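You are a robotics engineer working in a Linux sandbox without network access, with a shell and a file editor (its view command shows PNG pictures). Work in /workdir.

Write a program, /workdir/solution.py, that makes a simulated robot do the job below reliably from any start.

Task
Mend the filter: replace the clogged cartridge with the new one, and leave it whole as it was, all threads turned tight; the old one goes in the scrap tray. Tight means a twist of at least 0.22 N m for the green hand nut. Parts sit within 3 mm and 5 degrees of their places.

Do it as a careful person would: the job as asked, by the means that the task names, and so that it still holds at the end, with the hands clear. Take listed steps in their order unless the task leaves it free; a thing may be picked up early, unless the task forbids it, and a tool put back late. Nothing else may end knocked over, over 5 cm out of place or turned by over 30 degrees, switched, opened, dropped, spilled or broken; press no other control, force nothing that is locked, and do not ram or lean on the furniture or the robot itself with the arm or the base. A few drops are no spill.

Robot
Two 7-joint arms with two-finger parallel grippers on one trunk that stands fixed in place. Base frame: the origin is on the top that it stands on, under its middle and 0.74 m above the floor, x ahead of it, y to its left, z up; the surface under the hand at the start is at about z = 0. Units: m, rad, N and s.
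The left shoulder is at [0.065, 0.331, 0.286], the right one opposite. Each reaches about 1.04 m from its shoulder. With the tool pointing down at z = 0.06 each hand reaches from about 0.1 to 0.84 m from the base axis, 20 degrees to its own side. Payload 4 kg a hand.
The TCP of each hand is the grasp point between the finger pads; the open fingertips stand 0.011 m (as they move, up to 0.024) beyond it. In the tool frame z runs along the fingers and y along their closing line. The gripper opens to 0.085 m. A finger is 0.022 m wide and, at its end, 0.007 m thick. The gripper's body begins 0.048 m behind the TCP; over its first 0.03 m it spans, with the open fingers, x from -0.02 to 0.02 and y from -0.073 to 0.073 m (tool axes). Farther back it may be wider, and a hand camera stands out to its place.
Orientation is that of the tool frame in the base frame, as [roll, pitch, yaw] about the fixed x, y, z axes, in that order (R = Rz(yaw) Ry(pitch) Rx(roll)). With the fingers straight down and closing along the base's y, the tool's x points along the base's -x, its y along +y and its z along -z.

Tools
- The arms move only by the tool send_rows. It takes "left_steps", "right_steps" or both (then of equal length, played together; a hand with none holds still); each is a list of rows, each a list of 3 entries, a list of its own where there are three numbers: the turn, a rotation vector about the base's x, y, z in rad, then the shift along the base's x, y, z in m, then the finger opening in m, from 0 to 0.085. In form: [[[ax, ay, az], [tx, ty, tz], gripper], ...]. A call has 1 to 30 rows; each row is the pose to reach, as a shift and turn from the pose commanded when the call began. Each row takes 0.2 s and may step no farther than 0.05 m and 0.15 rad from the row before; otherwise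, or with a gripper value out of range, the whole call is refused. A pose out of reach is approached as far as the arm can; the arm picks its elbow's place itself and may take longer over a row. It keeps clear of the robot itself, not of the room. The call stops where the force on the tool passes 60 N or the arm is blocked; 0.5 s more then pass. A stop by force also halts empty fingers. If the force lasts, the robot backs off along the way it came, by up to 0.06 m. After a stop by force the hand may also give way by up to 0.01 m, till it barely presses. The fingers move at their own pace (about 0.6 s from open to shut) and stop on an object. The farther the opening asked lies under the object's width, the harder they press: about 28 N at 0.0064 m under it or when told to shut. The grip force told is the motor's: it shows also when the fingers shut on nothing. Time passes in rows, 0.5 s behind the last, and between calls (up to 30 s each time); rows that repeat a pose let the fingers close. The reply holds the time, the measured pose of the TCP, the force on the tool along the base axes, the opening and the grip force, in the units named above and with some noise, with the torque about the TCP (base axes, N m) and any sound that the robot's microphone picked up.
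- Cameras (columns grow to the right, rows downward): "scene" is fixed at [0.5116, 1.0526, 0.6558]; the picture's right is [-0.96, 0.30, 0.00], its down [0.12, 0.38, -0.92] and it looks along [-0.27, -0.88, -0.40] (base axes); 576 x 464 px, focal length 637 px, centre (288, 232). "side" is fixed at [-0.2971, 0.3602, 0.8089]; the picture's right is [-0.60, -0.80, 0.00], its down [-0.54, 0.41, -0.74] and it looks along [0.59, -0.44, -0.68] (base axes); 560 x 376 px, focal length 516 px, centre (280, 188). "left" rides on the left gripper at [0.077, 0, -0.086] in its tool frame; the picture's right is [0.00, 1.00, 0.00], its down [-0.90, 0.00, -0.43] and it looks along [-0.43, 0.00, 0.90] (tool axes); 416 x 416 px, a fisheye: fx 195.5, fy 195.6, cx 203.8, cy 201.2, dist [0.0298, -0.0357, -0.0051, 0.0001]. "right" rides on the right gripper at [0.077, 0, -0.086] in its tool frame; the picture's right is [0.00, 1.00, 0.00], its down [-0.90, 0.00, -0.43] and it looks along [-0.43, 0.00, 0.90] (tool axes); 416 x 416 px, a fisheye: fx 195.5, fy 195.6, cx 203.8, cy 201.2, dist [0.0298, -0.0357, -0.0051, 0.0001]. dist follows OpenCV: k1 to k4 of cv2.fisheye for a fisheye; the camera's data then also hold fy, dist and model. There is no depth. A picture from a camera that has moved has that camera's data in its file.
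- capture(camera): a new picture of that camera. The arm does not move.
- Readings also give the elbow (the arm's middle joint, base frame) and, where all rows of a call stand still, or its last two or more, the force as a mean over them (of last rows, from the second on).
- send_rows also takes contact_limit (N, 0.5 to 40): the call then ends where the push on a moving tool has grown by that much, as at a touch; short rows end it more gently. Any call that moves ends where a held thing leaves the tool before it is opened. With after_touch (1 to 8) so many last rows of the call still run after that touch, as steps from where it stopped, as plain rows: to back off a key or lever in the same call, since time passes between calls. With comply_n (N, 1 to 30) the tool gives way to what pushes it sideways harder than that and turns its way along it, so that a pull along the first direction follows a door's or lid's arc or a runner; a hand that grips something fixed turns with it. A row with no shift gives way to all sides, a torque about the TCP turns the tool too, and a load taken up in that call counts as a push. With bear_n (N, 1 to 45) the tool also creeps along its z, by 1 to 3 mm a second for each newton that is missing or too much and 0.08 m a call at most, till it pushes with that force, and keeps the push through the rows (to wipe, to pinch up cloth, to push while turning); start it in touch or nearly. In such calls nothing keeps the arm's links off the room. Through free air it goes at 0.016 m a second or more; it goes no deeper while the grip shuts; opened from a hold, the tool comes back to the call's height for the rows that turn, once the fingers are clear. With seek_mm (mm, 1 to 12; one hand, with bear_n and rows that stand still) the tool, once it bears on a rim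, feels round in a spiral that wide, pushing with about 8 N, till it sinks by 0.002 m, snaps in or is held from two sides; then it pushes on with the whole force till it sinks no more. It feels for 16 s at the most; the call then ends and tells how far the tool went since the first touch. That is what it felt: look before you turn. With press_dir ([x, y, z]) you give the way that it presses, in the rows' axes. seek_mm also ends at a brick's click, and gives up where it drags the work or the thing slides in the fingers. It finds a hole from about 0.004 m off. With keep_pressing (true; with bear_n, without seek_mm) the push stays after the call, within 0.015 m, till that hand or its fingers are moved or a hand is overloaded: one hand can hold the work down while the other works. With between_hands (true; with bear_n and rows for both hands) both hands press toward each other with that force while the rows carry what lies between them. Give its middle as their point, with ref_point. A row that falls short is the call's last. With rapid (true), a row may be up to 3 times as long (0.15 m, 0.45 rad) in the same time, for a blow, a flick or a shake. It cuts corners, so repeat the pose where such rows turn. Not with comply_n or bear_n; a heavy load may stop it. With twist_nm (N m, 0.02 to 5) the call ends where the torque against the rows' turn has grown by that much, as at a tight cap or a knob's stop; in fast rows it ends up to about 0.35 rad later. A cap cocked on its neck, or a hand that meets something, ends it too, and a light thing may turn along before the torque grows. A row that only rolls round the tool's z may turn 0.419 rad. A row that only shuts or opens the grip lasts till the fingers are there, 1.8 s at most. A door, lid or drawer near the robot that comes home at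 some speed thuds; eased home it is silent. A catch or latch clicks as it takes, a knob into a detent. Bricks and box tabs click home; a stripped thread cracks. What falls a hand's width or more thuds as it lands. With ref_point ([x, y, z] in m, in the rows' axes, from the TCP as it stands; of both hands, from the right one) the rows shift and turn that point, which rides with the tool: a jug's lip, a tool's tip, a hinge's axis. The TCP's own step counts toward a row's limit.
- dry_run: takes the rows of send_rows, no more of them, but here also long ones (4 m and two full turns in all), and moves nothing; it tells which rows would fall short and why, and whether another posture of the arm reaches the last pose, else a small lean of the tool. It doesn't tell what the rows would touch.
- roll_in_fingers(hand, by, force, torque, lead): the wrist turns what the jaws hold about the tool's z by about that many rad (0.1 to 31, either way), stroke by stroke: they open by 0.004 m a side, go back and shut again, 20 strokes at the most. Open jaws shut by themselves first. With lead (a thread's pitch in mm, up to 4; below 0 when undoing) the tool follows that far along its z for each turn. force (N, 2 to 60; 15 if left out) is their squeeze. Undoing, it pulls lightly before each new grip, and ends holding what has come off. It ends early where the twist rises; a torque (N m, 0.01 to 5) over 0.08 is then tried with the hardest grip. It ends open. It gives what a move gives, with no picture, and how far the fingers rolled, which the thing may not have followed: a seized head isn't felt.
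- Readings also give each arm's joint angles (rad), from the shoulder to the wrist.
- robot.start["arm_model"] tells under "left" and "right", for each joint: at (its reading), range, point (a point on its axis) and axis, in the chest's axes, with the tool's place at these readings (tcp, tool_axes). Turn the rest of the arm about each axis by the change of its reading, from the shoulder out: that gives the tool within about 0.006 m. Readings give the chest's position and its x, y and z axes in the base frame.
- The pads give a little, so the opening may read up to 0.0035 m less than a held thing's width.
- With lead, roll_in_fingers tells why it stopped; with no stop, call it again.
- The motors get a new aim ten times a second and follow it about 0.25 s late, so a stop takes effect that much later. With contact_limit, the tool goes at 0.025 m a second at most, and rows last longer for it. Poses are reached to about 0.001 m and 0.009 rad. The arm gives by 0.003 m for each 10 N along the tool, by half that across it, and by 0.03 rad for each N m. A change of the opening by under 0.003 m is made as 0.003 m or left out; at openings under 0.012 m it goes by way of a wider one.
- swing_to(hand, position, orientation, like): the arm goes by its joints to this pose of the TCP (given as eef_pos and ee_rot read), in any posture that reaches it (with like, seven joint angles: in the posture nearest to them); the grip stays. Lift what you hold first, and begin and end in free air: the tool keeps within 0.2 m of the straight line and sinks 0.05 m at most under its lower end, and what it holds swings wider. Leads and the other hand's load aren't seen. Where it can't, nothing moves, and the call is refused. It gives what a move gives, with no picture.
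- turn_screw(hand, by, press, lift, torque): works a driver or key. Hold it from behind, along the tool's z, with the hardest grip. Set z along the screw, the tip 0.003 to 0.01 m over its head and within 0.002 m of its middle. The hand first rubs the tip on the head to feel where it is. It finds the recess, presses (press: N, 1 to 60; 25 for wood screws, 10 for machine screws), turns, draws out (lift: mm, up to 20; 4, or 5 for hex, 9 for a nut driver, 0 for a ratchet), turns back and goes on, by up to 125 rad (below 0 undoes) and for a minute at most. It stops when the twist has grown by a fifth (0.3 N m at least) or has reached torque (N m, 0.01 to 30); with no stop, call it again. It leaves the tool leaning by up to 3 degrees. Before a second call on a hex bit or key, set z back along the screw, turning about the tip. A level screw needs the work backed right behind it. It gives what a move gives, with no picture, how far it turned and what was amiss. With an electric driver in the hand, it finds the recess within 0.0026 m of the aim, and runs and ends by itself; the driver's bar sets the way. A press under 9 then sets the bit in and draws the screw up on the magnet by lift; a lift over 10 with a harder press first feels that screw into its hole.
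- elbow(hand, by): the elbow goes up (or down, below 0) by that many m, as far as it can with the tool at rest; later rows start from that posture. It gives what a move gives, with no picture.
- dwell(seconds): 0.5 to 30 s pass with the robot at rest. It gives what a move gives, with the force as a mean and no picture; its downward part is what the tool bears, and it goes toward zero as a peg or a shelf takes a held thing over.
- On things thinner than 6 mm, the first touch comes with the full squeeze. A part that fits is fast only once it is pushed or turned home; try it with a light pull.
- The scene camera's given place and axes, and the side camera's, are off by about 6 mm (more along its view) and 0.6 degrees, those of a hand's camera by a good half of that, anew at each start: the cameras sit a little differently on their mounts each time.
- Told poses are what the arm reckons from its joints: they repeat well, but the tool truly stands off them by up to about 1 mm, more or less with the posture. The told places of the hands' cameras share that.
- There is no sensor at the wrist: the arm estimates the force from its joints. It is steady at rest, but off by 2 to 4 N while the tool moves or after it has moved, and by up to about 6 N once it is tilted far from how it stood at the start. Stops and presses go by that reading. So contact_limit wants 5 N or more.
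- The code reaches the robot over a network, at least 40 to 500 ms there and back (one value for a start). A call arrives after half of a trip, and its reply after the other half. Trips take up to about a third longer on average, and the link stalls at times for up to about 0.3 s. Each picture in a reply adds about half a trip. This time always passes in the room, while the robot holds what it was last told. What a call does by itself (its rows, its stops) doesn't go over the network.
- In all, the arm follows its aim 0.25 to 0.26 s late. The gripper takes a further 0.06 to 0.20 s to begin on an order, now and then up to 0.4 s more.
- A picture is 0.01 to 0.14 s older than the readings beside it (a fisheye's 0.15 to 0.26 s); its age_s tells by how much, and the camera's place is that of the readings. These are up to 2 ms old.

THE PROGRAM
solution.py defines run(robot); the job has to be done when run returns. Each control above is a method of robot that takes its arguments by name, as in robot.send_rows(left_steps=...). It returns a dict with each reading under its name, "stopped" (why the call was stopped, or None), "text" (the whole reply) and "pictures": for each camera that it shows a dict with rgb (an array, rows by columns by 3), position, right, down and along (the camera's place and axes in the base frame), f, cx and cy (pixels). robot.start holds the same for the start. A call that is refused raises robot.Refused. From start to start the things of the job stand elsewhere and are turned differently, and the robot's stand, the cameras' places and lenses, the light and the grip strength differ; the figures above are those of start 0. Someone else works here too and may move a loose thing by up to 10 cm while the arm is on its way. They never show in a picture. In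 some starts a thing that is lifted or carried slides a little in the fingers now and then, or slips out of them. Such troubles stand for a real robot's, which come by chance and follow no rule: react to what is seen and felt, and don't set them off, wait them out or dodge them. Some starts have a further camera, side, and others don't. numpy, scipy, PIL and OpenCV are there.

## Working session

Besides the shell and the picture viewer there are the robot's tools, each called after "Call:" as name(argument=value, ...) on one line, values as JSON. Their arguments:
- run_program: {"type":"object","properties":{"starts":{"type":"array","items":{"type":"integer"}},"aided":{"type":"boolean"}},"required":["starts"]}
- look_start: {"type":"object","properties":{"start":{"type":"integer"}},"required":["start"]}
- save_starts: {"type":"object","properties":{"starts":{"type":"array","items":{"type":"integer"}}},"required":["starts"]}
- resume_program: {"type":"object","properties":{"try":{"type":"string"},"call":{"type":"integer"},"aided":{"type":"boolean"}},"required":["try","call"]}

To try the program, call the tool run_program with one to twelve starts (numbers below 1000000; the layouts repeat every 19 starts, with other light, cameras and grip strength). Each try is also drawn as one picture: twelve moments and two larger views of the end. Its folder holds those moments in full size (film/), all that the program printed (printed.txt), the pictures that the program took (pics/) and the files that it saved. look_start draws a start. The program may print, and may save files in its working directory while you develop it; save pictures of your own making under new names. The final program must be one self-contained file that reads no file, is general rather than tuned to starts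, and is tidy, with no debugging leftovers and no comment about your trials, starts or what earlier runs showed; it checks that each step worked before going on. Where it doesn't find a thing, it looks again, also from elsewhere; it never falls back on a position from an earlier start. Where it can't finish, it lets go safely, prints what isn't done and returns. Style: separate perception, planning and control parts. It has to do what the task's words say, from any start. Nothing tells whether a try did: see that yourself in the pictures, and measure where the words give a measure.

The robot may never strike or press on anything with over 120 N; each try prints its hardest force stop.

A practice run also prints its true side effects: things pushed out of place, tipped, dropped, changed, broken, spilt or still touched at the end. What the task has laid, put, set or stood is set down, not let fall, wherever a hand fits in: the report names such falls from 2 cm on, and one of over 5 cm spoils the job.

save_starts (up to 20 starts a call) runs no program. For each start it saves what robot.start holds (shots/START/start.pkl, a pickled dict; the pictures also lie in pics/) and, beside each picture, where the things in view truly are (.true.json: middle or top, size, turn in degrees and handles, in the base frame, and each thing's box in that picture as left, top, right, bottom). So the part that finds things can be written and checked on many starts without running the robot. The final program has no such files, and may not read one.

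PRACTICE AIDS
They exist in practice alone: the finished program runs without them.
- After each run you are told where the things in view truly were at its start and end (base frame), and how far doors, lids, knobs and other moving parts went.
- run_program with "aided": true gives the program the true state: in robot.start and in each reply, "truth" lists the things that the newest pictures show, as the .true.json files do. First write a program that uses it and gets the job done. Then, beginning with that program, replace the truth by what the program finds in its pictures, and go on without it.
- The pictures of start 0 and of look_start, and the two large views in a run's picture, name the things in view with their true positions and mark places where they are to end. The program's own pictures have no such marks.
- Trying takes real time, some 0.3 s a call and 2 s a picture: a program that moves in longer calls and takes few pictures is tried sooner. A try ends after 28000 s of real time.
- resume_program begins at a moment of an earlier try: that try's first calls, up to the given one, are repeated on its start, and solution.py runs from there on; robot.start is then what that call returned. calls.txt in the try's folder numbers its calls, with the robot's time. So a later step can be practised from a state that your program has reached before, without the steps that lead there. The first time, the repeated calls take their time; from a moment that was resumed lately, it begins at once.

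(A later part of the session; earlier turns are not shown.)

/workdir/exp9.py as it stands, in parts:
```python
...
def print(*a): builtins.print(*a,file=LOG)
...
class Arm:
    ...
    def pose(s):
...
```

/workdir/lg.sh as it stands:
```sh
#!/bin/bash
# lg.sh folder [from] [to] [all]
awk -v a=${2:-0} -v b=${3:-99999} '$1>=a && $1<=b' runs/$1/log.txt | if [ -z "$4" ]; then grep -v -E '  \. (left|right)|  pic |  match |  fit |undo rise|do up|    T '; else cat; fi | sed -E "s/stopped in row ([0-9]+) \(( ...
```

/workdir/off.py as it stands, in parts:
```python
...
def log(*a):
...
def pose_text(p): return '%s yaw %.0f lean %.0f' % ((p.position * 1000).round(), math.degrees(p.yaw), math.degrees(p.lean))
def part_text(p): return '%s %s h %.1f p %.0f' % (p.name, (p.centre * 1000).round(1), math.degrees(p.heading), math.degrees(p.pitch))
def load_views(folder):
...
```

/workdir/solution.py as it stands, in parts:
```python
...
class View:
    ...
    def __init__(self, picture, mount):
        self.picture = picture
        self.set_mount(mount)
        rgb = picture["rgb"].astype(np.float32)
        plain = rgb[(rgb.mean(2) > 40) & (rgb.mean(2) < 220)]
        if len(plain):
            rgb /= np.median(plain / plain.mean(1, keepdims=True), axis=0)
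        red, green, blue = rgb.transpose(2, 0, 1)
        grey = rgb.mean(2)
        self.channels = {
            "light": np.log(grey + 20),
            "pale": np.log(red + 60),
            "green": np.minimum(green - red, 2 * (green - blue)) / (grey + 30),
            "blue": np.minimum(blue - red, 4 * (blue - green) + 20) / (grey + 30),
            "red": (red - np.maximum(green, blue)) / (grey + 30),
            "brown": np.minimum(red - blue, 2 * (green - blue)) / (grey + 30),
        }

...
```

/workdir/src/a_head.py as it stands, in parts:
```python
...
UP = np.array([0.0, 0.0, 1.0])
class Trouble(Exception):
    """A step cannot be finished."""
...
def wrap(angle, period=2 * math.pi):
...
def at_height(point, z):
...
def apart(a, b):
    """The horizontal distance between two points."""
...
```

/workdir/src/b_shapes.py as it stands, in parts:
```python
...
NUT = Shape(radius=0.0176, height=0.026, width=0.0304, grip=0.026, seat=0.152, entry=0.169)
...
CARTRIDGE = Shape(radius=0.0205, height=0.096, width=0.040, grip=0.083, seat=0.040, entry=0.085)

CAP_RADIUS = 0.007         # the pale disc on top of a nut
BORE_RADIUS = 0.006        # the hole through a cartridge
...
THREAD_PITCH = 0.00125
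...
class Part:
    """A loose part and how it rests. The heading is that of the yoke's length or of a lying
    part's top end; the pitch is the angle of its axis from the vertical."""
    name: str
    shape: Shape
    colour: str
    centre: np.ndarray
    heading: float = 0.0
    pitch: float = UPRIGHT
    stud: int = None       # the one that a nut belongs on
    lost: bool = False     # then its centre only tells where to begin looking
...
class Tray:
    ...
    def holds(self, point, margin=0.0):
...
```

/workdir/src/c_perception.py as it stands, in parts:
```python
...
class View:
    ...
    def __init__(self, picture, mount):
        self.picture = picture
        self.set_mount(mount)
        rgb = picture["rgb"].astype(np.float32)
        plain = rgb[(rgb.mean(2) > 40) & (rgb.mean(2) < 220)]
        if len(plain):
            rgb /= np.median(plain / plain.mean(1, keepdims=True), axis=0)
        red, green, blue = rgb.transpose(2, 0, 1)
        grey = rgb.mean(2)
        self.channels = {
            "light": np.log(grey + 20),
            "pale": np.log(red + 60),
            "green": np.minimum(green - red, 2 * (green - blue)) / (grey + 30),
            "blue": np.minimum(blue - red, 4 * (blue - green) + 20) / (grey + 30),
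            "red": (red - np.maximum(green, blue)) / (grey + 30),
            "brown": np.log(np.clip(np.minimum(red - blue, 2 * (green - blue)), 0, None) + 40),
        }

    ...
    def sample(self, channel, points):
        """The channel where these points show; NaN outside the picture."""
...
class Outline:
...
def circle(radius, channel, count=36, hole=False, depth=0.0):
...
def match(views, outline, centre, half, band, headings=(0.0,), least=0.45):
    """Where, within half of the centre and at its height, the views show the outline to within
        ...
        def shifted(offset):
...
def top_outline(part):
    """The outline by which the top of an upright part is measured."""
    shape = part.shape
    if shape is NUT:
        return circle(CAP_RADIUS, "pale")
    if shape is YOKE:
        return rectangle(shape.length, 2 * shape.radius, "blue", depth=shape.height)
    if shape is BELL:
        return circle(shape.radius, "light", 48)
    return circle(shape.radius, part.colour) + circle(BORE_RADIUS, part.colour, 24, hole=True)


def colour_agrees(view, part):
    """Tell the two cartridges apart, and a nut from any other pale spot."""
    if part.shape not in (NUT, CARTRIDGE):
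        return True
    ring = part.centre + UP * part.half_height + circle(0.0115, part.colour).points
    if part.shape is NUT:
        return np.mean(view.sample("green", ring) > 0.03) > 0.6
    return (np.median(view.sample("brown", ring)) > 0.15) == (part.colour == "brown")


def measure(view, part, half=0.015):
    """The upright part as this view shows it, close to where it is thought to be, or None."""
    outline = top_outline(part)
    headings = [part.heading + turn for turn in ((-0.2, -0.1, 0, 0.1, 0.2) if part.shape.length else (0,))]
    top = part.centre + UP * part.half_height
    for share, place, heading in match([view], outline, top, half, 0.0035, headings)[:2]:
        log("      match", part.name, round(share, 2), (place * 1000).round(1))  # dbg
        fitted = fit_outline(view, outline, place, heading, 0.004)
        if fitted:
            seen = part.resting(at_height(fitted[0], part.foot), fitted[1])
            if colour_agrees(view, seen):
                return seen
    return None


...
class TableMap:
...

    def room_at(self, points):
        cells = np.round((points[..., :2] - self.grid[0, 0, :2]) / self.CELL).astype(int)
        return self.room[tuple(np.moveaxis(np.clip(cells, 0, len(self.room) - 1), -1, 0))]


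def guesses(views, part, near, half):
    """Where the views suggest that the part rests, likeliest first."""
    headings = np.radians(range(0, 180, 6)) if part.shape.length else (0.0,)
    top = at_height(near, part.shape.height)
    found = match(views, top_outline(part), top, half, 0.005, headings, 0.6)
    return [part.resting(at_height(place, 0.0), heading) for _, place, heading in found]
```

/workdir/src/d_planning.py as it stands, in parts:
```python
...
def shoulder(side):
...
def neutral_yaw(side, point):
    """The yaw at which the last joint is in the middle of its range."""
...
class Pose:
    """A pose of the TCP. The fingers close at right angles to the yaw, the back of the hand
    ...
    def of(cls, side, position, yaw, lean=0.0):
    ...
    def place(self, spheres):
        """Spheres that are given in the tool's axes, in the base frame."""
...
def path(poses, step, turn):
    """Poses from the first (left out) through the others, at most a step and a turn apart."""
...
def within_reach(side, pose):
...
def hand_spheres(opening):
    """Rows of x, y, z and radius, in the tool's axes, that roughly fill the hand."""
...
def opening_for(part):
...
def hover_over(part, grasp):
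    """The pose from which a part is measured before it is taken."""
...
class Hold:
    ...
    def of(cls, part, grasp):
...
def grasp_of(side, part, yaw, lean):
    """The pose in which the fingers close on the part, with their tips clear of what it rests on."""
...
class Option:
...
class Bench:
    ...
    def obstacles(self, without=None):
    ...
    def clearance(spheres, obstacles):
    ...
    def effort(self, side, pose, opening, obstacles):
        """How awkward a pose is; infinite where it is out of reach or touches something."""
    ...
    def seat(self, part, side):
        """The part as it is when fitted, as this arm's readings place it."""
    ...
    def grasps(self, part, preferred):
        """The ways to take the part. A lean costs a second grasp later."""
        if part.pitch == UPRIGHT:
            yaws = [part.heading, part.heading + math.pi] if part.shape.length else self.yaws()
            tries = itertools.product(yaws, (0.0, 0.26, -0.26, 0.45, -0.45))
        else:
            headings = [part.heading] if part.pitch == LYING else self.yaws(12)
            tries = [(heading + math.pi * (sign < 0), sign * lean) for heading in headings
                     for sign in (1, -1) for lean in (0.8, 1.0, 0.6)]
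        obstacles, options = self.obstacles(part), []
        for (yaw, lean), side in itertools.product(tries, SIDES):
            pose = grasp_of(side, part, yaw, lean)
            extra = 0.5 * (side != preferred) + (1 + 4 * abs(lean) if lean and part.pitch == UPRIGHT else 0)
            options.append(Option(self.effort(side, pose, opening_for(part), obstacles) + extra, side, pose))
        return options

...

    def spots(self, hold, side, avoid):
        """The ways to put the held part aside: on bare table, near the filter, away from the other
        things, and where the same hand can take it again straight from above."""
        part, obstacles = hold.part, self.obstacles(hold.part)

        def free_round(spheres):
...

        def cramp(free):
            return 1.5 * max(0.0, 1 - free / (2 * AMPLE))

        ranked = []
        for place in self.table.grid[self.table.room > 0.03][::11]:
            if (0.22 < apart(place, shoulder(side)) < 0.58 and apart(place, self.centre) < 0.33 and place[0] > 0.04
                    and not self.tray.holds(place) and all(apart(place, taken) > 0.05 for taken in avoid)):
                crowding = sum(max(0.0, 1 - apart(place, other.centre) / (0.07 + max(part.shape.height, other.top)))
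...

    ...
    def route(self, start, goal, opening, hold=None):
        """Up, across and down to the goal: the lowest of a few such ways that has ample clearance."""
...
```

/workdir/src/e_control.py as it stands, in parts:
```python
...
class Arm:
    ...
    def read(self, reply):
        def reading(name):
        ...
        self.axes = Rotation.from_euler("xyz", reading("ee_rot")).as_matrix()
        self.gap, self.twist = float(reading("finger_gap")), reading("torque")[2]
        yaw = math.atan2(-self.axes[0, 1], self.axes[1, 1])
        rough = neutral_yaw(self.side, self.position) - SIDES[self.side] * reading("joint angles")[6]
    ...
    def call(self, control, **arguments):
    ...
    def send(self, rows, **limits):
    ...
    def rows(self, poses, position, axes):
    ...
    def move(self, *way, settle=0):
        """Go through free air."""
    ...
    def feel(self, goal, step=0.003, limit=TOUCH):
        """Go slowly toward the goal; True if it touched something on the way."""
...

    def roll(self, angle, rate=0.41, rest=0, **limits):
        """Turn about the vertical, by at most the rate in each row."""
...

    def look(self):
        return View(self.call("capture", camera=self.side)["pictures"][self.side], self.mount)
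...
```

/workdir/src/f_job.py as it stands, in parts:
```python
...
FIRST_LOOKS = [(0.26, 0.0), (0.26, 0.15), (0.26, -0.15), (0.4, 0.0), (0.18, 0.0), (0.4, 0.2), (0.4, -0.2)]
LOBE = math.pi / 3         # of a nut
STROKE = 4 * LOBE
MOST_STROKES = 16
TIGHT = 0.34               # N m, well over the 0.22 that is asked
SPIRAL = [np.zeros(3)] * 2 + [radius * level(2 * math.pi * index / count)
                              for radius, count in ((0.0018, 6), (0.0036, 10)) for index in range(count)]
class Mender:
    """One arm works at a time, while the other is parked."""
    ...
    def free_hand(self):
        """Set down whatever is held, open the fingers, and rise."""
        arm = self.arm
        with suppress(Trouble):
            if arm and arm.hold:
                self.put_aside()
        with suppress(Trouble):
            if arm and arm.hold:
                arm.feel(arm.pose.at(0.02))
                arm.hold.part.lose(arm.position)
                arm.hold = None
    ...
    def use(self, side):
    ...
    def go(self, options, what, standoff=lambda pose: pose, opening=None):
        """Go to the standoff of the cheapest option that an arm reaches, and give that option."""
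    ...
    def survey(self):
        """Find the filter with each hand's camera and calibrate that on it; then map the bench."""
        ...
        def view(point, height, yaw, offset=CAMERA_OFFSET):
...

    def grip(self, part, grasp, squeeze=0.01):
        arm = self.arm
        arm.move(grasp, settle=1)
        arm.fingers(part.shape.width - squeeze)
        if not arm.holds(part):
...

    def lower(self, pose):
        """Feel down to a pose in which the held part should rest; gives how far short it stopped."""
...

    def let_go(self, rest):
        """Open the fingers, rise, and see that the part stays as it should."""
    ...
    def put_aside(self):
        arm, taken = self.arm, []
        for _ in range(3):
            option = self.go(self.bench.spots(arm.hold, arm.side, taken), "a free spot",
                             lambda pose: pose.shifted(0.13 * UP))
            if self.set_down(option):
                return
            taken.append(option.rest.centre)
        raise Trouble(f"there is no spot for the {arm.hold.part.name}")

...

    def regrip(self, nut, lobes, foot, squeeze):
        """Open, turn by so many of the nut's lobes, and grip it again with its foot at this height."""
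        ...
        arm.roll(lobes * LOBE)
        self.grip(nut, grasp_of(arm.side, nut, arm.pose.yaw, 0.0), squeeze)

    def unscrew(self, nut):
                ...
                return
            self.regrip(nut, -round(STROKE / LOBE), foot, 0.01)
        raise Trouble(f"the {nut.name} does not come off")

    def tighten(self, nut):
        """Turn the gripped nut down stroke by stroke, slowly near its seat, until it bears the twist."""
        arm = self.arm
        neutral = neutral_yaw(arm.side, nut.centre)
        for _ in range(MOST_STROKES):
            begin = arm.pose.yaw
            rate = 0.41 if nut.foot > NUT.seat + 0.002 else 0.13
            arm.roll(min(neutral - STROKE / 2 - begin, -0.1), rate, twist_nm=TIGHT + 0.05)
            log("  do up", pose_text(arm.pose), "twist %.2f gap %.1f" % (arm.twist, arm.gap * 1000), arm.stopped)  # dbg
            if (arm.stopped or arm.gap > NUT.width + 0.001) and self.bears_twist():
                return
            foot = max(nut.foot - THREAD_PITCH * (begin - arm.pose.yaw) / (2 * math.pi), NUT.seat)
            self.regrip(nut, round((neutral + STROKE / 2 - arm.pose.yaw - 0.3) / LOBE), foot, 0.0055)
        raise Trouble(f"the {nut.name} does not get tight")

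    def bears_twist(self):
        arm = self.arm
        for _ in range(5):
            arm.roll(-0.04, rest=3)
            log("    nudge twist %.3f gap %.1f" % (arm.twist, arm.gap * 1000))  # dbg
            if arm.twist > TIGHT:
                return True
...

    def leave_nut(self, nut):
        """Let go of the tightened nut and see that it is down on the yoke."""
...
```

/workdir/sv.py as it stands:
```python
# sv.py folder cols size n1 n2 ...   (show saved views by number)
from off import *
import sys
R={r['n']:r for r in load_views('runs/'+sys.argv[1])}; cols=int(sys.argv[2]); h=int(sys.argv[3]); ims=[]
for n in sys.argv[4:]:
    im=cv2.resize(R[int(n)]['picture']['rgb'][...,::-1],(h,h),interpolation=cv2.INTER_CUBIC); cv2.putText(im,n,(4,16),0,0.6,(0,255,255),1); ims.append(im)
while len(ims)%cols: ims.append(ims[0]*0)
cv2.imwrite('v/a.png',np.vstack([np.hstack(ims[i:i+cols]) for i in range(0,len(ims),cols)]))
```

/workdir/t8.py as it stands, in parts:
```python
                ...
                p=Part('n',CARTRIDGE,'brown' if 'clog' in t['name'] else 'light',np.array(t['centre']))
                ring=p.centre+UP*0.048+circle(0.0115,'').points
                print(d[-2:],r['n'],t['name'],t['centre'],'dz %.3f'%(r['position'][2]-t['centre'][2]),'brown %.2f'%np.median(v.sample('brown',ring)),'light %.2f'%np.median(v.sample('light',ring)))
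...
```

View /workdir/v/a.png

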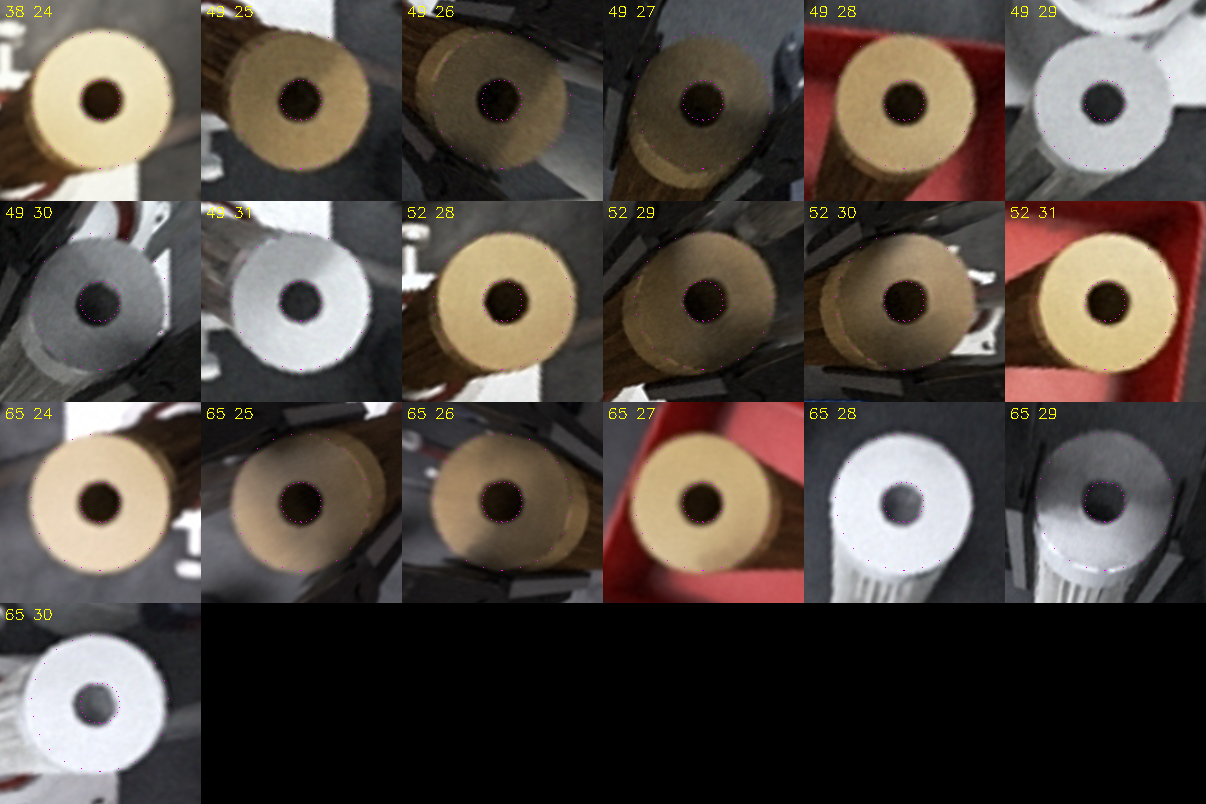

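```bash
cd /workdir && python - <<'E'
p='src/c_perception.py'; s=open(p).read()
s=s.replace('''    return circle(shape.radius, part.colour) + circle(BORE_RADIUS, part.colour, 24, hole=True)''','''    return circle(BORE_RADIUS, "light", hole=True)''')
s=s.replace('''    return (np.median(view.sample("brown", ring)) > 0.15) == (part.colour == "brown")
''','''    return (np.median(view.sample("brown", ring)) > 0.15) == (part.colour == "brown")


def lobe_heading(view, nut):
    """The direction of one of a nut's six lobes."""
    ring = circle(NUT.radius, "green", 72)
    green = np.nan_to_num(view.sample("green", nut.centre + 0.01 * UP + ring.points))
    return np.angle(green @ (ring.normals[:, 0] + 1j * ring.normals[:, 1]) ** 6) / 6
''')
s=s.replace('''            "brown": np.log(np.clip(np.minimum(red - blue, 2 * (green - blue)), 0, None) + 40),
''','''            "brown": np.minimum(red - blue, 2 * (green - blue)) / (grey + 30),
''')
s=s.replace('''            if colour_agrees(view, seen):
                return seen
''','''            if part.shape is NUT:
                seen.heading = lobe_heading(view, seen)
            if colour_agrees(view, seen):
                return seen
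''')
s=s.replace('''    found = match(views, top_outline(part), top, half, 0.005, headings, 0.6)''','''    outline = top_outline(part)
    if part.shape is CARTRIDGE:
        outline = circle(CARTRIDGE.radius, "light", 54) + outline
    found = match(views, outline, top, half, 0.005, headings, 0.6)''')
open(p,'w').write(s)

p='src/b_shapes.py'; s=open(p).read()
s=s.replace('''CAP_RADIUS = 0.007 ''','''LOBE = math.pi / 3         # from one lobe of a nut to the next
CAP_RADIUS = 0.007 ''')
s=s.replace('''The heading is that of the yoke's length or of a lying
    part's top end; the pitch''','''The heading is that of the yoke's length, of a nut's lobe, or
    of a lying part's top end; the pitch''')
open(p,'w').write(s)

p='src/d_planning.py'; s=open(p).read()
s=s.replace('''            options.append(Option(self.effort(side, pose, opening_for(part), obstacles) + extra, side, pose))''','''            if part.shape is NUT:
                extra += 1.5 * abs(wrap(yaw - part.heading, LOBE))
            options.append(Option(self.effort(side, pose, opening_for(part), obstacles) + extra, side, pose))''')
s=s.replace('''"""The ways to take the part. A lean costs a second grasp later."""''','''"""The ways to take the part. A lean costs a second grasp later; a nut is best held by its flats."""''')
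open(p,'w').write(s)

p='src/f_job.py'; s=open(p).read()
s=s.replace('''LOBE = math.pi / 3         # of a nut
''','').replace('''TIGHT = 0.34               # N m, well over the 0.22 that is asked
''','''SQUEEZE = 0.01             # of the opening under a part's width, for the full grip
''')
s=s.replace('''    def grip(self, part, grasp, squeeze=0.01):''','''    def grip(self, part, grasp):''').replace("part.shape.width - squeeze","part.shape.width - SQUEEZE")
s=s.replace("def regrip(self, nut, lobes, foot, squeeze):","def regrip(self, nut, lobes, foot):").replace("arm.pose.yaw, 0.0), squeeze)","arm.pose.yaw, 0.0))").replace("foot, 0.01)\n","foot)\n")
old=s[s.index("    def tighten(self, nut):"):s.index("    def leave_nut")]
new='''    def tighten(self, nut):
        """Turn the gripped nut down stroke by stroke, in short steps near its seat. It is tight once
        it stays behind and its lobes force the fingers apart: against the full grip, that takes
        about twice the 0.22 N m that is asked."""
        arm = self.arm
        neutral = neutral_yaw(arm.side, nut.centre)
        for _ in range(MOST_STROKES):
            turn = max(0.0, arm.pose.yaw - neutral + STROKE / 2)
            steps = 1 if nut.foot > NUT.seat + THREAD_PITCH else math.ceil(turn / 0.3)
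            narrowest = arm.gap
            for _ in range(steps):
                arm.roll(-turn / steps)
                narrowest = min(narrowest, arm.gap)
                log("  do up", pose_text(arm.pose), "twist %.2f gap %.1f" % (arm.twist, arm.gap * 1000), arm.stopped)  # dbg
                if arm.gap > narrowest + 0.0015:
                    return
            foot = max(nut.foot - THREAD_PITCH * turn / (2 * math.pi), NUT.seat)
            self.regrip(nut, round((neutral + STROKE / 2 - arm.pose.yaw - 0.3) / LOBE), foot)
        raise Trouble(f"the {nut.name} does not get tight")

'''
s=s.replace(old,new)
old=s[s.index("    def lower(self, pose):"):s.index("    def let_go")]
new='''    def lower(self, pose, past=0.004):
        """Feel down to a pose in which the held part should rest; gives how far short it stopped."""
        self.arm.feel(pose.shifted(-past * UP))
        log("  lower short %.1f" % ((self.arm.position[2] - pose.position[2]) * 1000), self.arm.stopped)  # dbg
        return self.arm.position[2] - pose.position[2]

    def set_down(self, option):
        """Set the held part down from above. False, still holding it, if something is in the way
        or nothing is there to bear it."""
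        if self.arm.feel(option.pose.shifted(0.024 * UP), 0.005) or self.lower(option.pose, 0.012) < -0.009:
            return False
        self.let_go(option.rest)
        return True

'''
s=s.replace(old,new)
s=s.replace('''        arm, taken = self.arm, []
        for _ in range(3):
            option = self.go(self.bench.spots(arm.hold, arm.side, taken), "a free spot",
                             lambda pose: pose.shifted(0.13 * UP))
            if self.set_down(option):
                return
            taken.append(option.rest.centre)
''','''        arm = self.arm
        for _ in range(4):
            option = self.go(self.bench.spots(arm.hold, arm.side), "a free spot",
                             lambda pose: pose.shifted(0.13 * UP))
            if self.set_down(option):
                return
            self.bench.table.rule_out(option.rest.centre, 0.06)
''')
open(p,'w').write(s)

p='src/d_planning.py'; s=open(p).read()
s=s.replace("def spots(self, hold, side, avoid):","def spots(self, hold, side):").replace('''            if (0.22 < apart(place, shoulder(side)) < 0.58 and apart(place, self.centre) < 0.33 and place[0] > 0.04
                    and not self.tray.holds(place) and all(apart(place, taken) > 0.05 for taken in avoid)):''','''            if (0.22 < apart(place, shoulder(side)) < 0.58 and apart(place, self.centre) < 0.33
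                    and place[0] > shoulder(side)[0] and not self.tray.holds(place)):''')
open(p,'w').write(s)
p='src/c_perception.py'; s=open(p).read()
s=s.replace('''    def room_at(self, points):''','''    def rule_out(self, place, radius):
        self.room = np.clip(np.linalg.norm(self.grid - at_height(place, 0.0), axis=-1) - radius, 0.0, self.room)

    def room_at(self, points):''')
open(p,'w').write(s)
p='src/e_control.py'; s=open(p).read()
old=s[s.index("    def roll(self"):s.index("    def look(self)")]
new='''    def roll(self, angle):
        """Turn about the vertical."""
        count = max(1, math.ceil(abs(angle) / 0.41))
        self.send([[[0, 0, angle * (row + 1) / count], [0, 0, 0], self.opening] for row in range(count)])

'''
s=s.replace(old,new)
s=s.replace('''        self.gap, self.twist = float(reading("finger_gap")), reading("torque")[2]
''','''        self.gap = float(reading("finger_gap"))
        self.twist = reading("torque")[2]  # dbg
''')
open(p,'w').write(s)
E
sed -i 's/^colour_agrees=.*//' t8.py; python t8.py | grep -v match | paste - - - 2>/dev/null | cut -c1-170 | head -30; W=260 ./lg.sh 012_start52 520 640 | head -30
```

```text
38 24 clogged cartridge [0.189, 0.07, 0.088] dz 0.095 brown 0.13 light 5.45	      fit light agree 1.00 swell 0.1 px 0.80	   -> None
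49 25 clogged cartridge [0.139, 0.02, 0.088] dz 0.095 brown 0.46 light 4.88	      fit light agree 1.00 swell -0.1 px 0.79	   -> [ 0.  -0.5  0. ]
49 26 clogged cartridge [0.139, 0.02, 0.088] dz 0.035 brown 0.34 light 4.40	      fit light agree 0.92 swell -0.3 px 0.55	   -> [ 0.1 -1.3  0. ]
49 27 clogged cartridge [0.067, -0.158, 0.182] dz 0.035 brown 0.29 light 4.33	      fit light agree 1.00 swell -0.4 px 0.55	   -> [ 1.4 -0.4  0. ]
49 28 clogged cartridge [0.068, -0.157, 0.052] dz 0.095 brown 0.42 light 5.14	      fit light agree 1.00 swell -0.2 px 0.80	   -> [1.  0.2 0. ]
49 29 new cartridge [0.224, -0.007, 0.048] dz 0.095 brown -0.05 light 5.38	      fit light agree 1.00 swell -0.1 px 0.79	   -> [ 0.9 -0.7  0. ]
49 30 new cartridge [0.224, -0.007, 0.048] dz 0.036 brown -0.06 light 4.85	      fit light agree 0.92 swell -0.5 px 0.56	   -> [ 1.  -0.8  0. ]
49 31 new cartridge [0.139, 0.02, 0.088] dz 0.096 brown 0.02 light 5.45	      fit light agree 1.00 swell -0.1 px 0.80	   -> [ 0.1 -0.2  0. ]
49 34 new cartridge [0.139, 0.02, 0.088] dz 0.118 brown -0.01 light 5.51	      fit light agree 0.56 swell -0.7 px 0.91	   -> [0.4 3.6 0. ]
49 37 new cartridge [0.139, 0.02, 0.088] dz 0.138 brown -0.91 light 5.10	      fit light agree 0.72 swell -1.6 px 1.00	   -> [0.7 7.8 0. ]
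52 28 clogged cartridge [0.189, 0.07, 0.088] dz 0.094 brown 0.30 light 5.22	      fit light agree 1.00 swell -0.3 px 0.79	   -> [0.2 1.3 0. ]
52 29 clogged cartridge [0.19, 0.07, 0.088] dz 0.035 brown 0.28 light 4.42	      fit light agree 1.00 swell -0.4 px 0.54	   -> [-0.1  0.7  0. ]
52 30 clogged cartridge [0.227, -0.175, 0.182] dz 0.035 brown 0.30 light 4.71	      fit light agree 1.00 swell -0.4 px 0.54	   -> [0.1 0.3 0. ]
52 31 clogged cartridge [0.227, -0.174, 0.052] dz 0.096 brown 0.27 light 5.35	      fit light agree 1.00 swell -0.2 px 0.79	   -> [0.5 0.8 0. ]
65 24 clogged cartridge [0.111, -0.07, 0.088] dz 0.095 brown 0.24 light 5.42	      fit light agree 1.00 swell 0.1 px 0.78	   -> [ 0.2 -0.2  0. ]
65 25 clogged cartridge [0.111, -0.07, 0.088] dz 0.035 brown 0.29 light 4.73	      fit light agree 1.00 swell -0.4 px 0.54	   -> [ 0.5 -0.2  0. ]
65 26 clogged cartridge [0.178, 0.141, 0.182] dz 0.035 brown 0.39 light 4.76	      fit light agree 1.00 swell -0.2 px 0.54	   -> [-0.2 -0.2  0. ]
65 27 clogged cartridge [0.179, 0.141, 0.052] dz 0.095 brown 0.42 light 5.24	      fit light agree 1.00 swell 0.1 px 0.78	   -> [ 0.5 -0.6  0. ]
65 28 new cartridge [0.157, -0.246, 0.048] dz 0.095 brown 0.04 light 5.54	      fit light agree 1.00 swell -0.1 px 0.80	   -> [ 0.8 -0.8  0. ]
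65 29 new cartridge [0.157, -0.247, 0.048] dz 0.036 brown 0.03 light 4.83	      fit light agree 0.89 swell -0.5 px 0.56	   -> [-0.5 -0.5  0. ]
65 30 new cartridge [0.11, -0.07, 0.088] dz 0.096 brown 0.03 light 5.55	      fit light agree 1.00 swell -0.2 px 0.80	   -> [ 0.5 -1.8  0. ]
65 33 new cartridge [0.11, -0.07, 0.088] dz 0.118 brown 0.04 light 5.27	      fit light agree 0.47 swell -0.7 px 0.89	   -> None
 523.5   in hand bell [189.4  71.   90. ] h 89.7 p 0 -> None
 530.2   go a free spot left cost 1.91 [64.  96.8 85.3] yaw 225 lean 0 3
 547.2   lower short 0.1 TOUCH
 550.8   sight bell [63.9 96.4 50. ] h 224.8 p 0 -> bell [64.6 98.5 50. ] h 224.8 p 0
 550.8 STEP scrap the clogged cartridge
 550.8   go the clogged cartridge left cost 0.37 [188.9  71.4 123. ] yaw 120 lean 0 3
 558.2   sight clogged cartridge [188.9  71.4  88. ] h 89.7 p 0 -> clogged cartridge [189.   71.4  88. ] h 89.7 p 0
 565.2   in hand clogged cartridge [189.   71.4  88. ] h 89.7 p 0 -> clogged cartridge [189.6  71.   88. ] h 89.7 p 0
 568.9   go the tray left cost 0.00 [ 226.3 -172.8   87.3] yaw 105 lean -0 3
 574.5   tray Tray(centre=([ 0.2273, -0.1734,  0.    ]), heading=(1.361356816555577)) Tray(centre=([ 0.2225, -0.1734,  0.    ]), heading=(1.4660765716752369))
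 584.7   lower short 0.2 TOUCH
 587.9   sight clogged cartridge [ 227.3 -173.4   52. ] h 104.8 p 0 -> clogged cartridge [ 227.4 -172.9   52. ] h 104.8 p 0
 587.9 STEP fit the new cartridge
 597.6     dry right hand would fall short: row 5, 6, 7 (row 5: the arm would meet the robot's body; short by 0.015 m and 0.489 rad; another posture of the arm reaches the last pose)
 597.6     dry right hand would fall short: row 4, 5, 6 (row 4: the arm would meet the other arm; short by 0.007 m and 0.017 rad; another posture of the arm reaches the last pose)
 597.6     dry right hand would fall short: row 5, 6, 7 (row 5: the arm would meet the robot's body; short by 0.016 m and 0.506 rad; another posture of the arm reaches the last pose)
 597.6     dry right hand would fall short: row 3, 4, 5 (row 3: the arm would meet the other arm; short by 0.006 m and 0.017 rad; no clear posture reaches the last pose from here; it does with the tool turned by [0.
 597.6     dry right hand would fall short: row 5, 6, 7 (row 5: the arm would meet the robot's body; short by 0.022 m and 0.838 rad; no clear posture reaches the last pose from here; it does with the tool turned by 
 597.6     dry right hand would fall short: row 4, 5, 6 (row 4: the arm would meet the other arm; short by 0.018 m and 0.035 rad; no clear posture reaches the last pose from here; it does with the tool turned by [0.
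 597.6 TROUBLE no hand gets to the new cartridge
 603.3     dry right hand would fall short: row 5, 6, 7 (row 5: the arm would meet the robot's body; short by 0.014 m and 0.506 rad; another posture of the arm reaches the last pose)
 603.3     dry right hand would fall short: row 3, 4, 5 (row 3: the arm would meet the other arm; short by 0.006 m and 0.017 rad; no clear posture reaches the last pose from here; it does with the tool turned by [0.
 603.3     dry right hand would fall short: row 5, 6, 7 (row 5: the arm would meet the robot's body; short by 0.014 m and 0.524 rad; another posture of the arm reaches the last pose)
 603.3     dry right hand would fall short: row 3, 4, 5 (row 3: the arm would meet the other arm; short by 0.008 m and 0.017 rad; no clear posture reaches the last pose from here; it does with the tool turned by [0.
 603.3     dry right hand would fall short: row 5, 6, 7 (row 5: the arm would meet the robot's body; short by 0.022 m and 0.838 rad; no clear posture reaches the last pose from here; it does with the tool turned by 
 603.3     dry right hand would fall short: row 3, 4, 5 (row 3: the arm would meet the other arm; short by 0.02 m and 0.035 rad; no clear posture reaches the last pose from here; it does with the tool turned by [0.4
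 603.3 TROUBLE no hand gets to the new cartridge
 608.9     dry right hand would fall short: row 5, 6, 7 (row 5: the arm would meet the robot's body; short by 0.014 m and 0.506 rad; another posture of the arm reaches the last pose)
 608.9     dry right hand would fall short: row 3, 4, 5 (row 3: the arm would meet the other arm; short by 0.006 m and 0.017 rad; another posture of the arm reaches the last pose)
 608.9     dry right hand would fall short: row 5, 6, 7 (row 5: the arm would meet the robot's body; short by 0.014 m and 0.524 rad; another posture of the arm reaches the last pose)
```

```bash
cd /workdir && python - <<'E'
p='src/c_perception.py'; s=open(p).read()
old=s[s.index("def colour_agrees"):s.index("def lobe_heading")]
new='''def colour_agrees(view, part):
    """Tell the two cartridges apart, and a nut from any other pale spot."""
    ring = part.centre + circle(0.0115, part.colour).points
    if part.shape is NUT:
        return np.mean(view.sample("green", ring + UP * part.half_height) > 0.03) > 0.6
    if part.shape is CARTRIDGE:
        body = ring + np.linspace(-0.02, 0.04, 5)[:, None, None] * part.axis
        return (np.median(view.sample("brown", body)) > 0.11) == (part.colour == "brown")
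    return True


'''
s=s.replace(old,new); open(p,'w').write(s)
E
sed -i "s/ring=p.centre+UP\*0.048+circle(0.0115,'').points/ring=p.centre+circle(0.0115,'').points+np.linspace(-0.02, 0.04, 5)[:, None, None]*UP/" t8.py; python t8.py | grep -v "match\|fit l" | paste - - | cut -c1-170 | head -30
mkdir -p hooks; cat > hooks/reach.py <<'E'
def run(robot):
    m = Mender(robot); m.survey(); part = m.new
    print(part_text(part)); obs = m.bench.obstacles(part)
    for side in ('left', 'right'):
        arm = m.use(side); arm.opening = 0.06
        arm.move(Pose.of(side, np.array([0.25, 0.05 if side == 'left' else 0.1, 0.3]), neutral_yaw(side, np.array([0.25, 0.05, 0.3]))))
        print(side, 'neutral %.0f' % math.degrees(neutral_yaw(side, part.centre)), ' '.join('%4d' % y for y in range(0, 360, 15)))
        for lean in (-0.8, -0.6, -0.45, -0.26, 0, 0.26, 0.45, 0.6, 0.8):
            out = []
            for y in range(0, 360, 15):
                g = grasp_of(side, part, math.radians(y), lean); hand = g.place(hand_spheres(0.06))
                gap = m.bench.clearance(hand, obs)
                if gap < -0.02: out.append('   -'); continue
                way = m.bench.route(arm.pose, hover_over(part, g), 0.06) + [g]
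                text = arm.call("dry_run", **{side + '_steps': arm.rows(path([arm.pose, *way], 0.3, 1.0), arm.position, arm.axes)})['text']
                c = 'Y' if 'every row is in reach' in text else 'b' if "robot's body" in text else 'o' if 'other arm' in text else 'n'
                log(side, y, lean, 'gap %.0f' % (gap * 1000), within_reach(side, g), text[:260])
                out.append('%s%s%2d' % (' ' if within_reach(side, g) else '*', c, max(-9, min(99, gap * 1000))))
            print('%5.2f' % lean, ' ' * 10, ' '.join(out))
E
python build.py debug hooks/reach.py
```

```text
38 24 clogged cartridge [0.189, 0.07, 0.088] dz 0.095 brown 0.24 light 5.27	   -> [-0.1  0.5  0. ]
49 25 clogged cartridge [0.139, 0.02, 0.088] dz 0.095 brown 0.44 light 4.70	   -> [ 0.  -0.5  0. ]
49 26 clogged cartridge [0.139, 0.02, 0.088] dz 0.035 brown 0.40 light 3.97	   -> [ 0.1 -1.3  0. ]
49 27 clogged cartridge [0.067, -0.158, 0.182] dz 0.035 brown 0.43 light 4.13	   -> [ 1.4 -0.4  0. ]
49 28 clogged cartridge [0.068, -0.157, 0.052] dz 0.095 brown 0.42 light 5.07	   -> [1.  0.2 0. ]
49 29 new cartridge [0.224, -0.007, 0.048] dz 0.095 brown -0.04 light 5.35	   -> [ 0.9 -0.7  0. ]
49 30 new cartridge [0.224, -0.007, 0.048] dz 0.036 brown -0.00 light 4.63	   -> [ 1.  -0.8  0. ]
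49 31 new cartridge [0.139, 0.02, 0.088] dz 0.096 brown 0.03 light 5.19	   -> [ 0.1 -0.2  0. ]
49 34 new cartridge [0.139, 0.02, 0.088] dz 0.118 brown -0.01 light 5.39	   -> [0.4 3.6 0. ]
49 37 new cartridge [0.139, 0.02, 0.088] dz 0.138 brown -1.13 light 5.02	   -> [0.7 7.8 0. ]
52 28 clogged cartridge [0.189, 0.07, 0.088] dz 0.094 brown 0.35 light 4.84	   -> [0.2 1.3 0. ]
52 29 clogged cartridge [0.19, 0.07, 0.088] dz 0.035 brown 0.41 light 3.89	   -> [-0.1  0.7  0. ]
52 30 clogged cartridge [0.227, -0.175, 0.182] dz 0.035 brown 0.44 light 3.91	   -> [0.1 0.3 0. ]
52 31 clogged cartridge [0.227, -0.174, 0.052] dz 0.096 brown 0.36 light 5.19	   -> [0.5 0.8 0. ]
65 24 clogged cartridge [0.111, -0.07, 0.088] dz 0.095 brown 0.29 light 5.21	   -> [ 0.2 -0.2  0. ]
65 25 clogged cartridge [0.111, -0.07, 0.088] dz 0.035 brown 0.34 light 3.88	   -> [ 0.5 -0.2  0. ]
65 26 clogged cartridge [0.178, 0.141, 0.182] dz 0.035 brown 0.48 light 4.06	   -> [-0.2 -0.2  0. ]
65 27 clogged cartridge [0.179, 0.141, 0.052] dz 0.095 brown 0.44 light 4.98	   -> [ 0.5 -0.6  0. ]
65 28 new cartridge [0.157, -0.246, 0.048] dz 0.095 brown 0.05 light 5.53	   -> [ 0.8 -0.8  0. ]
65 29 new cartridge [0.157, -0.247, 0.048] dz 0.036 brown 0.05 light 5.24	   -> [-0.5 -0.5  0. ]
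65 30 new cartridge [0.11, -0.07, 0.088] dz 0.096 brown 0.03 light 5.53	   -> [ 0.5 -1.8  0. ]
65 33 new cartridge [0.11, -0.07, 0.088] dz 0.118 brown 0.04 light 5.15	   -> None
debug 1360 lines
```

Call:
run_program(starts=[52,35], aided=true)

```text
start 52: the program ran to its end; ended at 229 s after 316 calls; force stops 0; side effects: none; picture: runs/013_start52/film.png
truly, at the start (base frame, m): new cartridge middle [0.057, 0.237, 0.048], turned 146.0 degrees; filter bell middle [0.189, 0.07, 0.101], turned -90.0 degrees; clamp yoke middle [0.189, 0.07, 0.146], turned -90.0 degrees; green hand nut middle [0.189, 0.126, 0.165], turned -90.0 degrees; green hand nut middle [0.189, 0.014, 0.165], turned -90.0 degrees; scrap tray top [0.225, -0.172, 0.004], turned 82.0 degrees; filter leaflet middle [0.393, 0.228, 0.133], turned -71.0 degrees
truly, at the end (base frame, m): new cartridge middle [0.057, 0.237, 0.048], turned 146.0 degrees; filter bell middle [0.189, 0.07, 0.101], turned -90.0 degrees; clamp yoke middle [0.189, 0.07, 0.146], turned -90.0 degrees; green hand nut middle [0.189, 0.126, 0.165], turned -90.0 degrees; green hand nut middle [0.189, 0.014, 0.165], turned -90.0 degrees; scrap tray top [0.225, -0.172, 0.004], turned 82.0 degrees; filter leaflet middle [0.393, 0.228, 0.133], turned -71.0 degrees; scrap tray middle [0.225, -0.172, 0.018], turned -98.0 degrees
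 -    -    -    -    -    -    -
-0.60            *b-9 *b-3 *b 2  Y 7  Y15  Y17  Y31  Y21  Y 0 *Y-4 *b-7 *b-6 *b-9 *b-9 *b-9    -    -    -    -    -    -    - *b-9 *b-9
-0.45            *b-9 *b-6 *n 3 *n 8 *Y16 *Y25 *Y27 *Y23 *Y11 *n 7 *b 1 *b-9 *b-9 *b-9 *b-9    -    -    -    -    -    -    - *b-9 *b-9
-0.26            *b-9 *b-9 *b-1 *n 9 *b 8 *n 8 *n 8 *n 8 *n 8 *n 6 *b-4 *b-9 *b-9 *b-9 *b-9    -    -    -    -    -    -    - *b-9 *b-9
 0.00            *b-9 *b-9 *b-8 *b-6 *b-9 *b-9 *b-9 *b-9 *b-9 *b-5 *b-9 *b-9 *b-9 *b-9    -    -    -    -    -    -    -    - *b-9 *b-9
 0.26            *b-9 *b-9 *b-9    -    -    -    -    -    -    - *b-9 *b-9 *b-9 *b-9 *b-9 *b-9    -    -    -    -    - *b-9 *b-9 *b-9
 0.45            *b-9 *b-9 *b-9    -    -    -    -    -    -    - *b-9 *b-9 *b-9 *b-6 *b 1 *n-3 *n-9 *b-9 *b-9 *b-9 *n-7 *b-1 *b 0 *b-9
 0.60            *b-9 *b-9    -    -    -    -    -    -    -    -    - *b-9 *b-9 *b-3 *b 2  Y 7 *Y 6 *Y 5 *b 5 *Y 5  Y 6 *Y 6 *b 1 *b-6
 0.80            *b-9 *b-9    -    -    -    -    -    -    -    -    -    -    -  b-9  b 1  Y 6    -    - *b10 *b20  b11  b-5  b-2  b-3
right neutral 270    0   15   30   45   60   75   90  105  120  135  150  165  180  195  210  225  240  255  270  285  300  315  330  345
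-0.80               -  o-9  o 1  o 6    -    - *o10 *Y20 *Y-7  o-9    -  o-3  o-9  o-9 *o-9    -    -    -    -    -    -    -    -    -
-0.60             o-9  o-3  o 2  o 7 *o15 *o17 *o31 *Y21 *Y 0  o-4  o-7  o-6  o-9  o-9  o-9    -    -    -    -    -    -    -  o-9  o-9
-0.45             o-9  o-6  o 3  o 8 *o16 *o25 *o27 *Y23 *Y11  Y 7  o 1  o-9  o-9  o-9  o-9    -    -    -    -    -    -    -  o-9  o-9
-0.26             o-9  o-9  o-1  o 9 *o 8 *o 8 *o 8 *o 8 *o 8  o 6  o-4  o-9  o-9  o-9  o-9    -    -    -    -    -    -    -  o-9  o-9
 0.00             o-9  o-9  o-8  o-6 *o-9 *o-9 *o-9 *o-9 *o-9  o-5  o-9  o-9  o-9  o-9    -    -    -    -    -    -    -    -  o-9  o-9
 0.26             o-9  o-9  o-9    -    -    -    -    -    -    -  o-9  o-9  o-9  o-9  o-9  o-9    -    -    -    -    -  o-9  o-9  o-9
 0.45             o-9  o-9  o-9    -    -    -    -    -    -    -  o-9  o-9  o-9  o-6  o 1  o-3  o-9  o-9  o-9  o-9  o-7  o-1  o 0  o-9
 0.60             o-9  o-9    -    -    -    -    -    -    -    -    -  o-9  o-9  o-3  o 2  o 7  o 6  o 5  Y 5  o 5  o 6  o 6  o 1  o-6
 0.80             o-9  o-9    -    -    -    -    -    -    -    -    -    -    -  b-9  b 1  b 6    -    -  Y10  Y20  Y11  o-5  o-2  o-3

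start 35: the program ran to its end; ended at 163 s after 382 calls; force stops 0; side effects: none; picture: runs/013_start35/film.png
truly, at the start (base frame, m): new cartridge middle [0.039, 0.185, 0.048], turned 7.0 degrees; filter bell middle [0.189, 0.07, 0.101], turned -90.0 degrees; clamp yoke middle [0.189, 0.07, 0.146], turned -90.0 degrees; green hand nut middle [0.189, 0.126, 0.165], turned -90.0 degrees; green hand nut middle [0.189, 0.014, 0.165], turned -90.0 degrees; scrap tray top [0.128, -0.152, 0.004], turned 71.0 degrees; filter leaflet middle [0.485, 0.19, 0.133], turned -102.0 degrees
truly, at the end (base frame, m): new cartridge middle [0.039, 0.185, 0.048], turned 7.0 degrees; filter bell middle [0.189, 0.07, 0.101], turned -90.0 degrees; clamp yoke middle [0.189, 0.07, 0.146], turned -90.0 degrees; green hand nut middle [0.189, 0.126, 0.165], turned -90.0 degrees; green hand nut middle [0.189, 0.014, 0.165], turned -90.0 degrees; scrap tray top [0.128, -0.152, 0.004], turned 71.0 degrees; filter leaflet middle [0.485, 0.19, 0.133], turned -102.0 degrees; scrap tray middle [0.128, -0.152, 0.018], turned -109.0 degrees
 -    -    - *n-6 *n-8    -    -
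-0.60            *Y31  Y35  Y28  Y-8    -    -  Y 0  Y13  Y18  Y-2  Y-9 *Y-9 *n-7 *n24 *n19 *n-9    -    -    -    - *n-9 *n19 *n25 *n34
-0.45            *n40 *Y49  Y48  Y20  Y 0  Y 1  Y20  Y27  Y31  Y 5 *Y-2 *n 0 *n 2 *n26 *n17 *n-9    -    -    -    - *n-9 *n18 *n27 *n34
-0.26            *n38 *n45 *n54 *Y50 *Y41 *Y36 *Y41 *Y46 *Y42 *n28 *n15 *n13 *n26 *n31 *n14 *b-9    -    -    -    - *b-8 *n14 *n31 *n34
 0.00            *n36 *n40 *n47 *n45 *n40 *n38 *n38 *n40 *n45 *n47 *n37 *n36 *n36 *n33 *n18 *n 8 *n 1 *n-8 *b-8 *n 2 *n 8 *n19 *n33 *n36
 0.26            *n34 *n31 *n19 *n 0 *n-9    -    - *n-9 *n 0 *n20 *n31 *n34 *n38 *n39 *n37 *Y33 *Y24 *Y18 *Y19 *Y24 *Y33 *n37 *n39 *n38
 0.45            *n34 *n27 *n19 *n-8    -    -    -    - *n-7 *n19 *n27 *n34 *n40 *Y49  Y48  Y20 *Y 0 *Y 1 *Y25 *Y44  Y48  Y53 *Y46 *n40
 0.60            *n33 *n25 *b19 *n-7    -    -    -    - *n-6 *n19 *n25 *n34 *Y31  Y35  Y28  Y-8    -    - *Y 0 *Y38  Y53  Y35  Y24 *Y23
 0.80            *Y 8 *n24 *n13 *n-6    -    -    -    - *b-5 *b-8    -    -    -    -  Y-7    -    -    - *b-7 *b25  Y37  Y12  Y-7  Y-8
right neutral 272    0   15   30   45   60   75   90  105  120  135  150  165  180  195  210  225  240  255  270  285  300  315  330  345
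-0.80               -    -  b-7    -    -    - *Y-7 *Y 5 *Y 0  Y-9    -    -  Y-9  Y24  o13  o-7    -    -    -    - *n-6 *n-8    -    -
-0.60             Y31  Y35  Y28  b-8    -    - *Y 0 *Y13 *Y18  Y-2  Y-9  Y-9  Y-7  Y24  o19  o-9    -    -    -    -  o-9  o19  o25  Y34
-0.45             Y40  Y49  Y48  Y20  Y 0 *Y 1 *o20 *Y27 *Y31  Y 5  Y-2  Y 0  Y 2  Y26  o17  o-9    -    -    -    -  o-9  o18  o27  Y34
-0.26             Y38  Y45  Y54  Y50  Y41 *o36 *o41 *Y46 *Y42  Y28  Y15  Y13  Y26  Y31  Y14  o-9    -    -    -    -  b-8  o14  Y31  Y34
 0.00             Y36  Y40  Y47  Y45  Y40 *b38 *Y38 *Y40 *Y45  Y47  Y37  Y36  Y36  Y33  Y18  o 8  o 1  o-8  o-8  o 2  o 8  Y19  Y33  Y36
 0.26             Y34  Y31  Y19  Y 0  o-9    -    - *o-9 *Y 0  Y20  Y31  Y34  Y38  Y39  Y37  Y33  Y24  Y18  Y19  Y24  Y33  Y37  Y39  Y38
 0.45             Y34  Y27  o19  o-8    -    -    -    - *n-7  o19  Y27  Y34  Y40  Y49  Y48  Y20  Y 0  Y 1  Y25  Y44  Y48  Y53  Y46  Y40
 0.60             Y33  Y25  o19  n-7    -    -    -    - *n-6  o19  Y25  Y34  Y31  Y35  Y28  b-8    -    -  Y 0  Y38  Y53  Y35  Y24  Y23
 0.80             Y 8  Y24  o13  n-6    -    -    -    - *n-5 *o-8    -    -    -    -  b-7    -    -    -  Y-7  Y25  Y37  Y12  Y-7  Y-8
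```

```bash
cd /workdir && python - <<'E'
from off import *
R=load_views('runs/012_start49')
print([t for t in R[45]['truth']])
print(len(R))
E
ls runs/011_start35 runs/011_start35/pics | head -60; tail -20 runs/011_start35/printed.txt | cut -c1-250
```

```text
[{'name': 'new cartridge', 'centre': [0.139, 0.02, 0.088], 'size': [0.042, 0.04, 0.096], 'yaw': 13.0, 'tilt': 0, 'foot_top_z': [0.04, 0.136]}, {'name': 'filter bell', 'centre': [0.139, 0.021, 0.101], 'size': [0.056, 0.055, 0.121], 'yaw': -140.0, 'tilt': 0, 'foot_top_z': [0.04, 0.161]}, {'name': 'clamp yoke', 'centre': [0.139, 0.02, 0.146], 'size': [0.14, 0.026, 0.012], 'yaw': -90.0, 'tilt': 0, 'foot_top_z': [0.14, 0.152]}, {'name': 'green hand nut', 'centre': [0.326, -0.18, 0.013], 'size': [0.035, 0.031, 0.026], 'yaw': -45.0, 'tilt': 0, 'foot_top_z': [0.0, 0.026]}, {'name': 'green hand nut', 'centre': [0.287, -0.053, 0.013], 'size': [0.035, 0.031, 0.026], 'yaw': -148.0, 'tilt': 180, 'foot_top_z': [0.0, 0.026]}, {'name': 'clogged cartridge', 'centre': [0.068, -0.157, 0.052], 'size': [0.042, 0.04, 0.096], 'yaw': 0.0, 'tilt': 0, 'foot_top_z': [0.004, 0.1]}, {'name': 'scrap tray', 'top': [0.068, -0.155, 0.004], 'size': [0.132, 0.122], 'yaw': 84.0}, {'name': 'filter leaflet', 'centre': [0.39, 0.119, 0.133], 'size': [0.42, 0.193, 0.265], 'yaw': -87.0, 'tilt': 0, 'foot_top_z': [0.0, 0.265]}, {'name': 'scrap tray', 'centre': [0.068, -0.155, 0.018], 'size': [0.14, 0.13, 0.035], 'yaw': -96.0, 'tilt': 0, 'foot_top_z': [0.0, 0.035]}]
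134
runs/011_start35:
calls.txt
film
film.png
log.txt
pics
printed.txt
solution.py
survey.pkl

runs/011_start35/pics:
000_left.json
000_left.png
000_right.json
000_right.png
000_scene.json
000_scene.png
000_side.json
000_side.png
006_left.json
006_left.png
008_left.json
008_left.png
012_left.json
012_left.png
015_left.json
015_left.png
017_left.json
017_left.png
020_left.json
020_left.png
022_left.json
022_left.png
028_right.json
028_right.png
030_right.json
030_right.png
034_right.json
034_right.png
037_right.json
037_right.png
039_right.json
039_right.png
042_right.json
042_right.png
044_right.json
044_right.png
048_right.json
048_right.png
051_right.json
051_right.png
053_right.json
053_right.png
059_right.json
059_right.png
060_scene.json
060_scene.png
```

```bash
cd /workdir && python sv.py 012_start49 3 416 42 43 44 45 46 47
```

```text
(no output)
```

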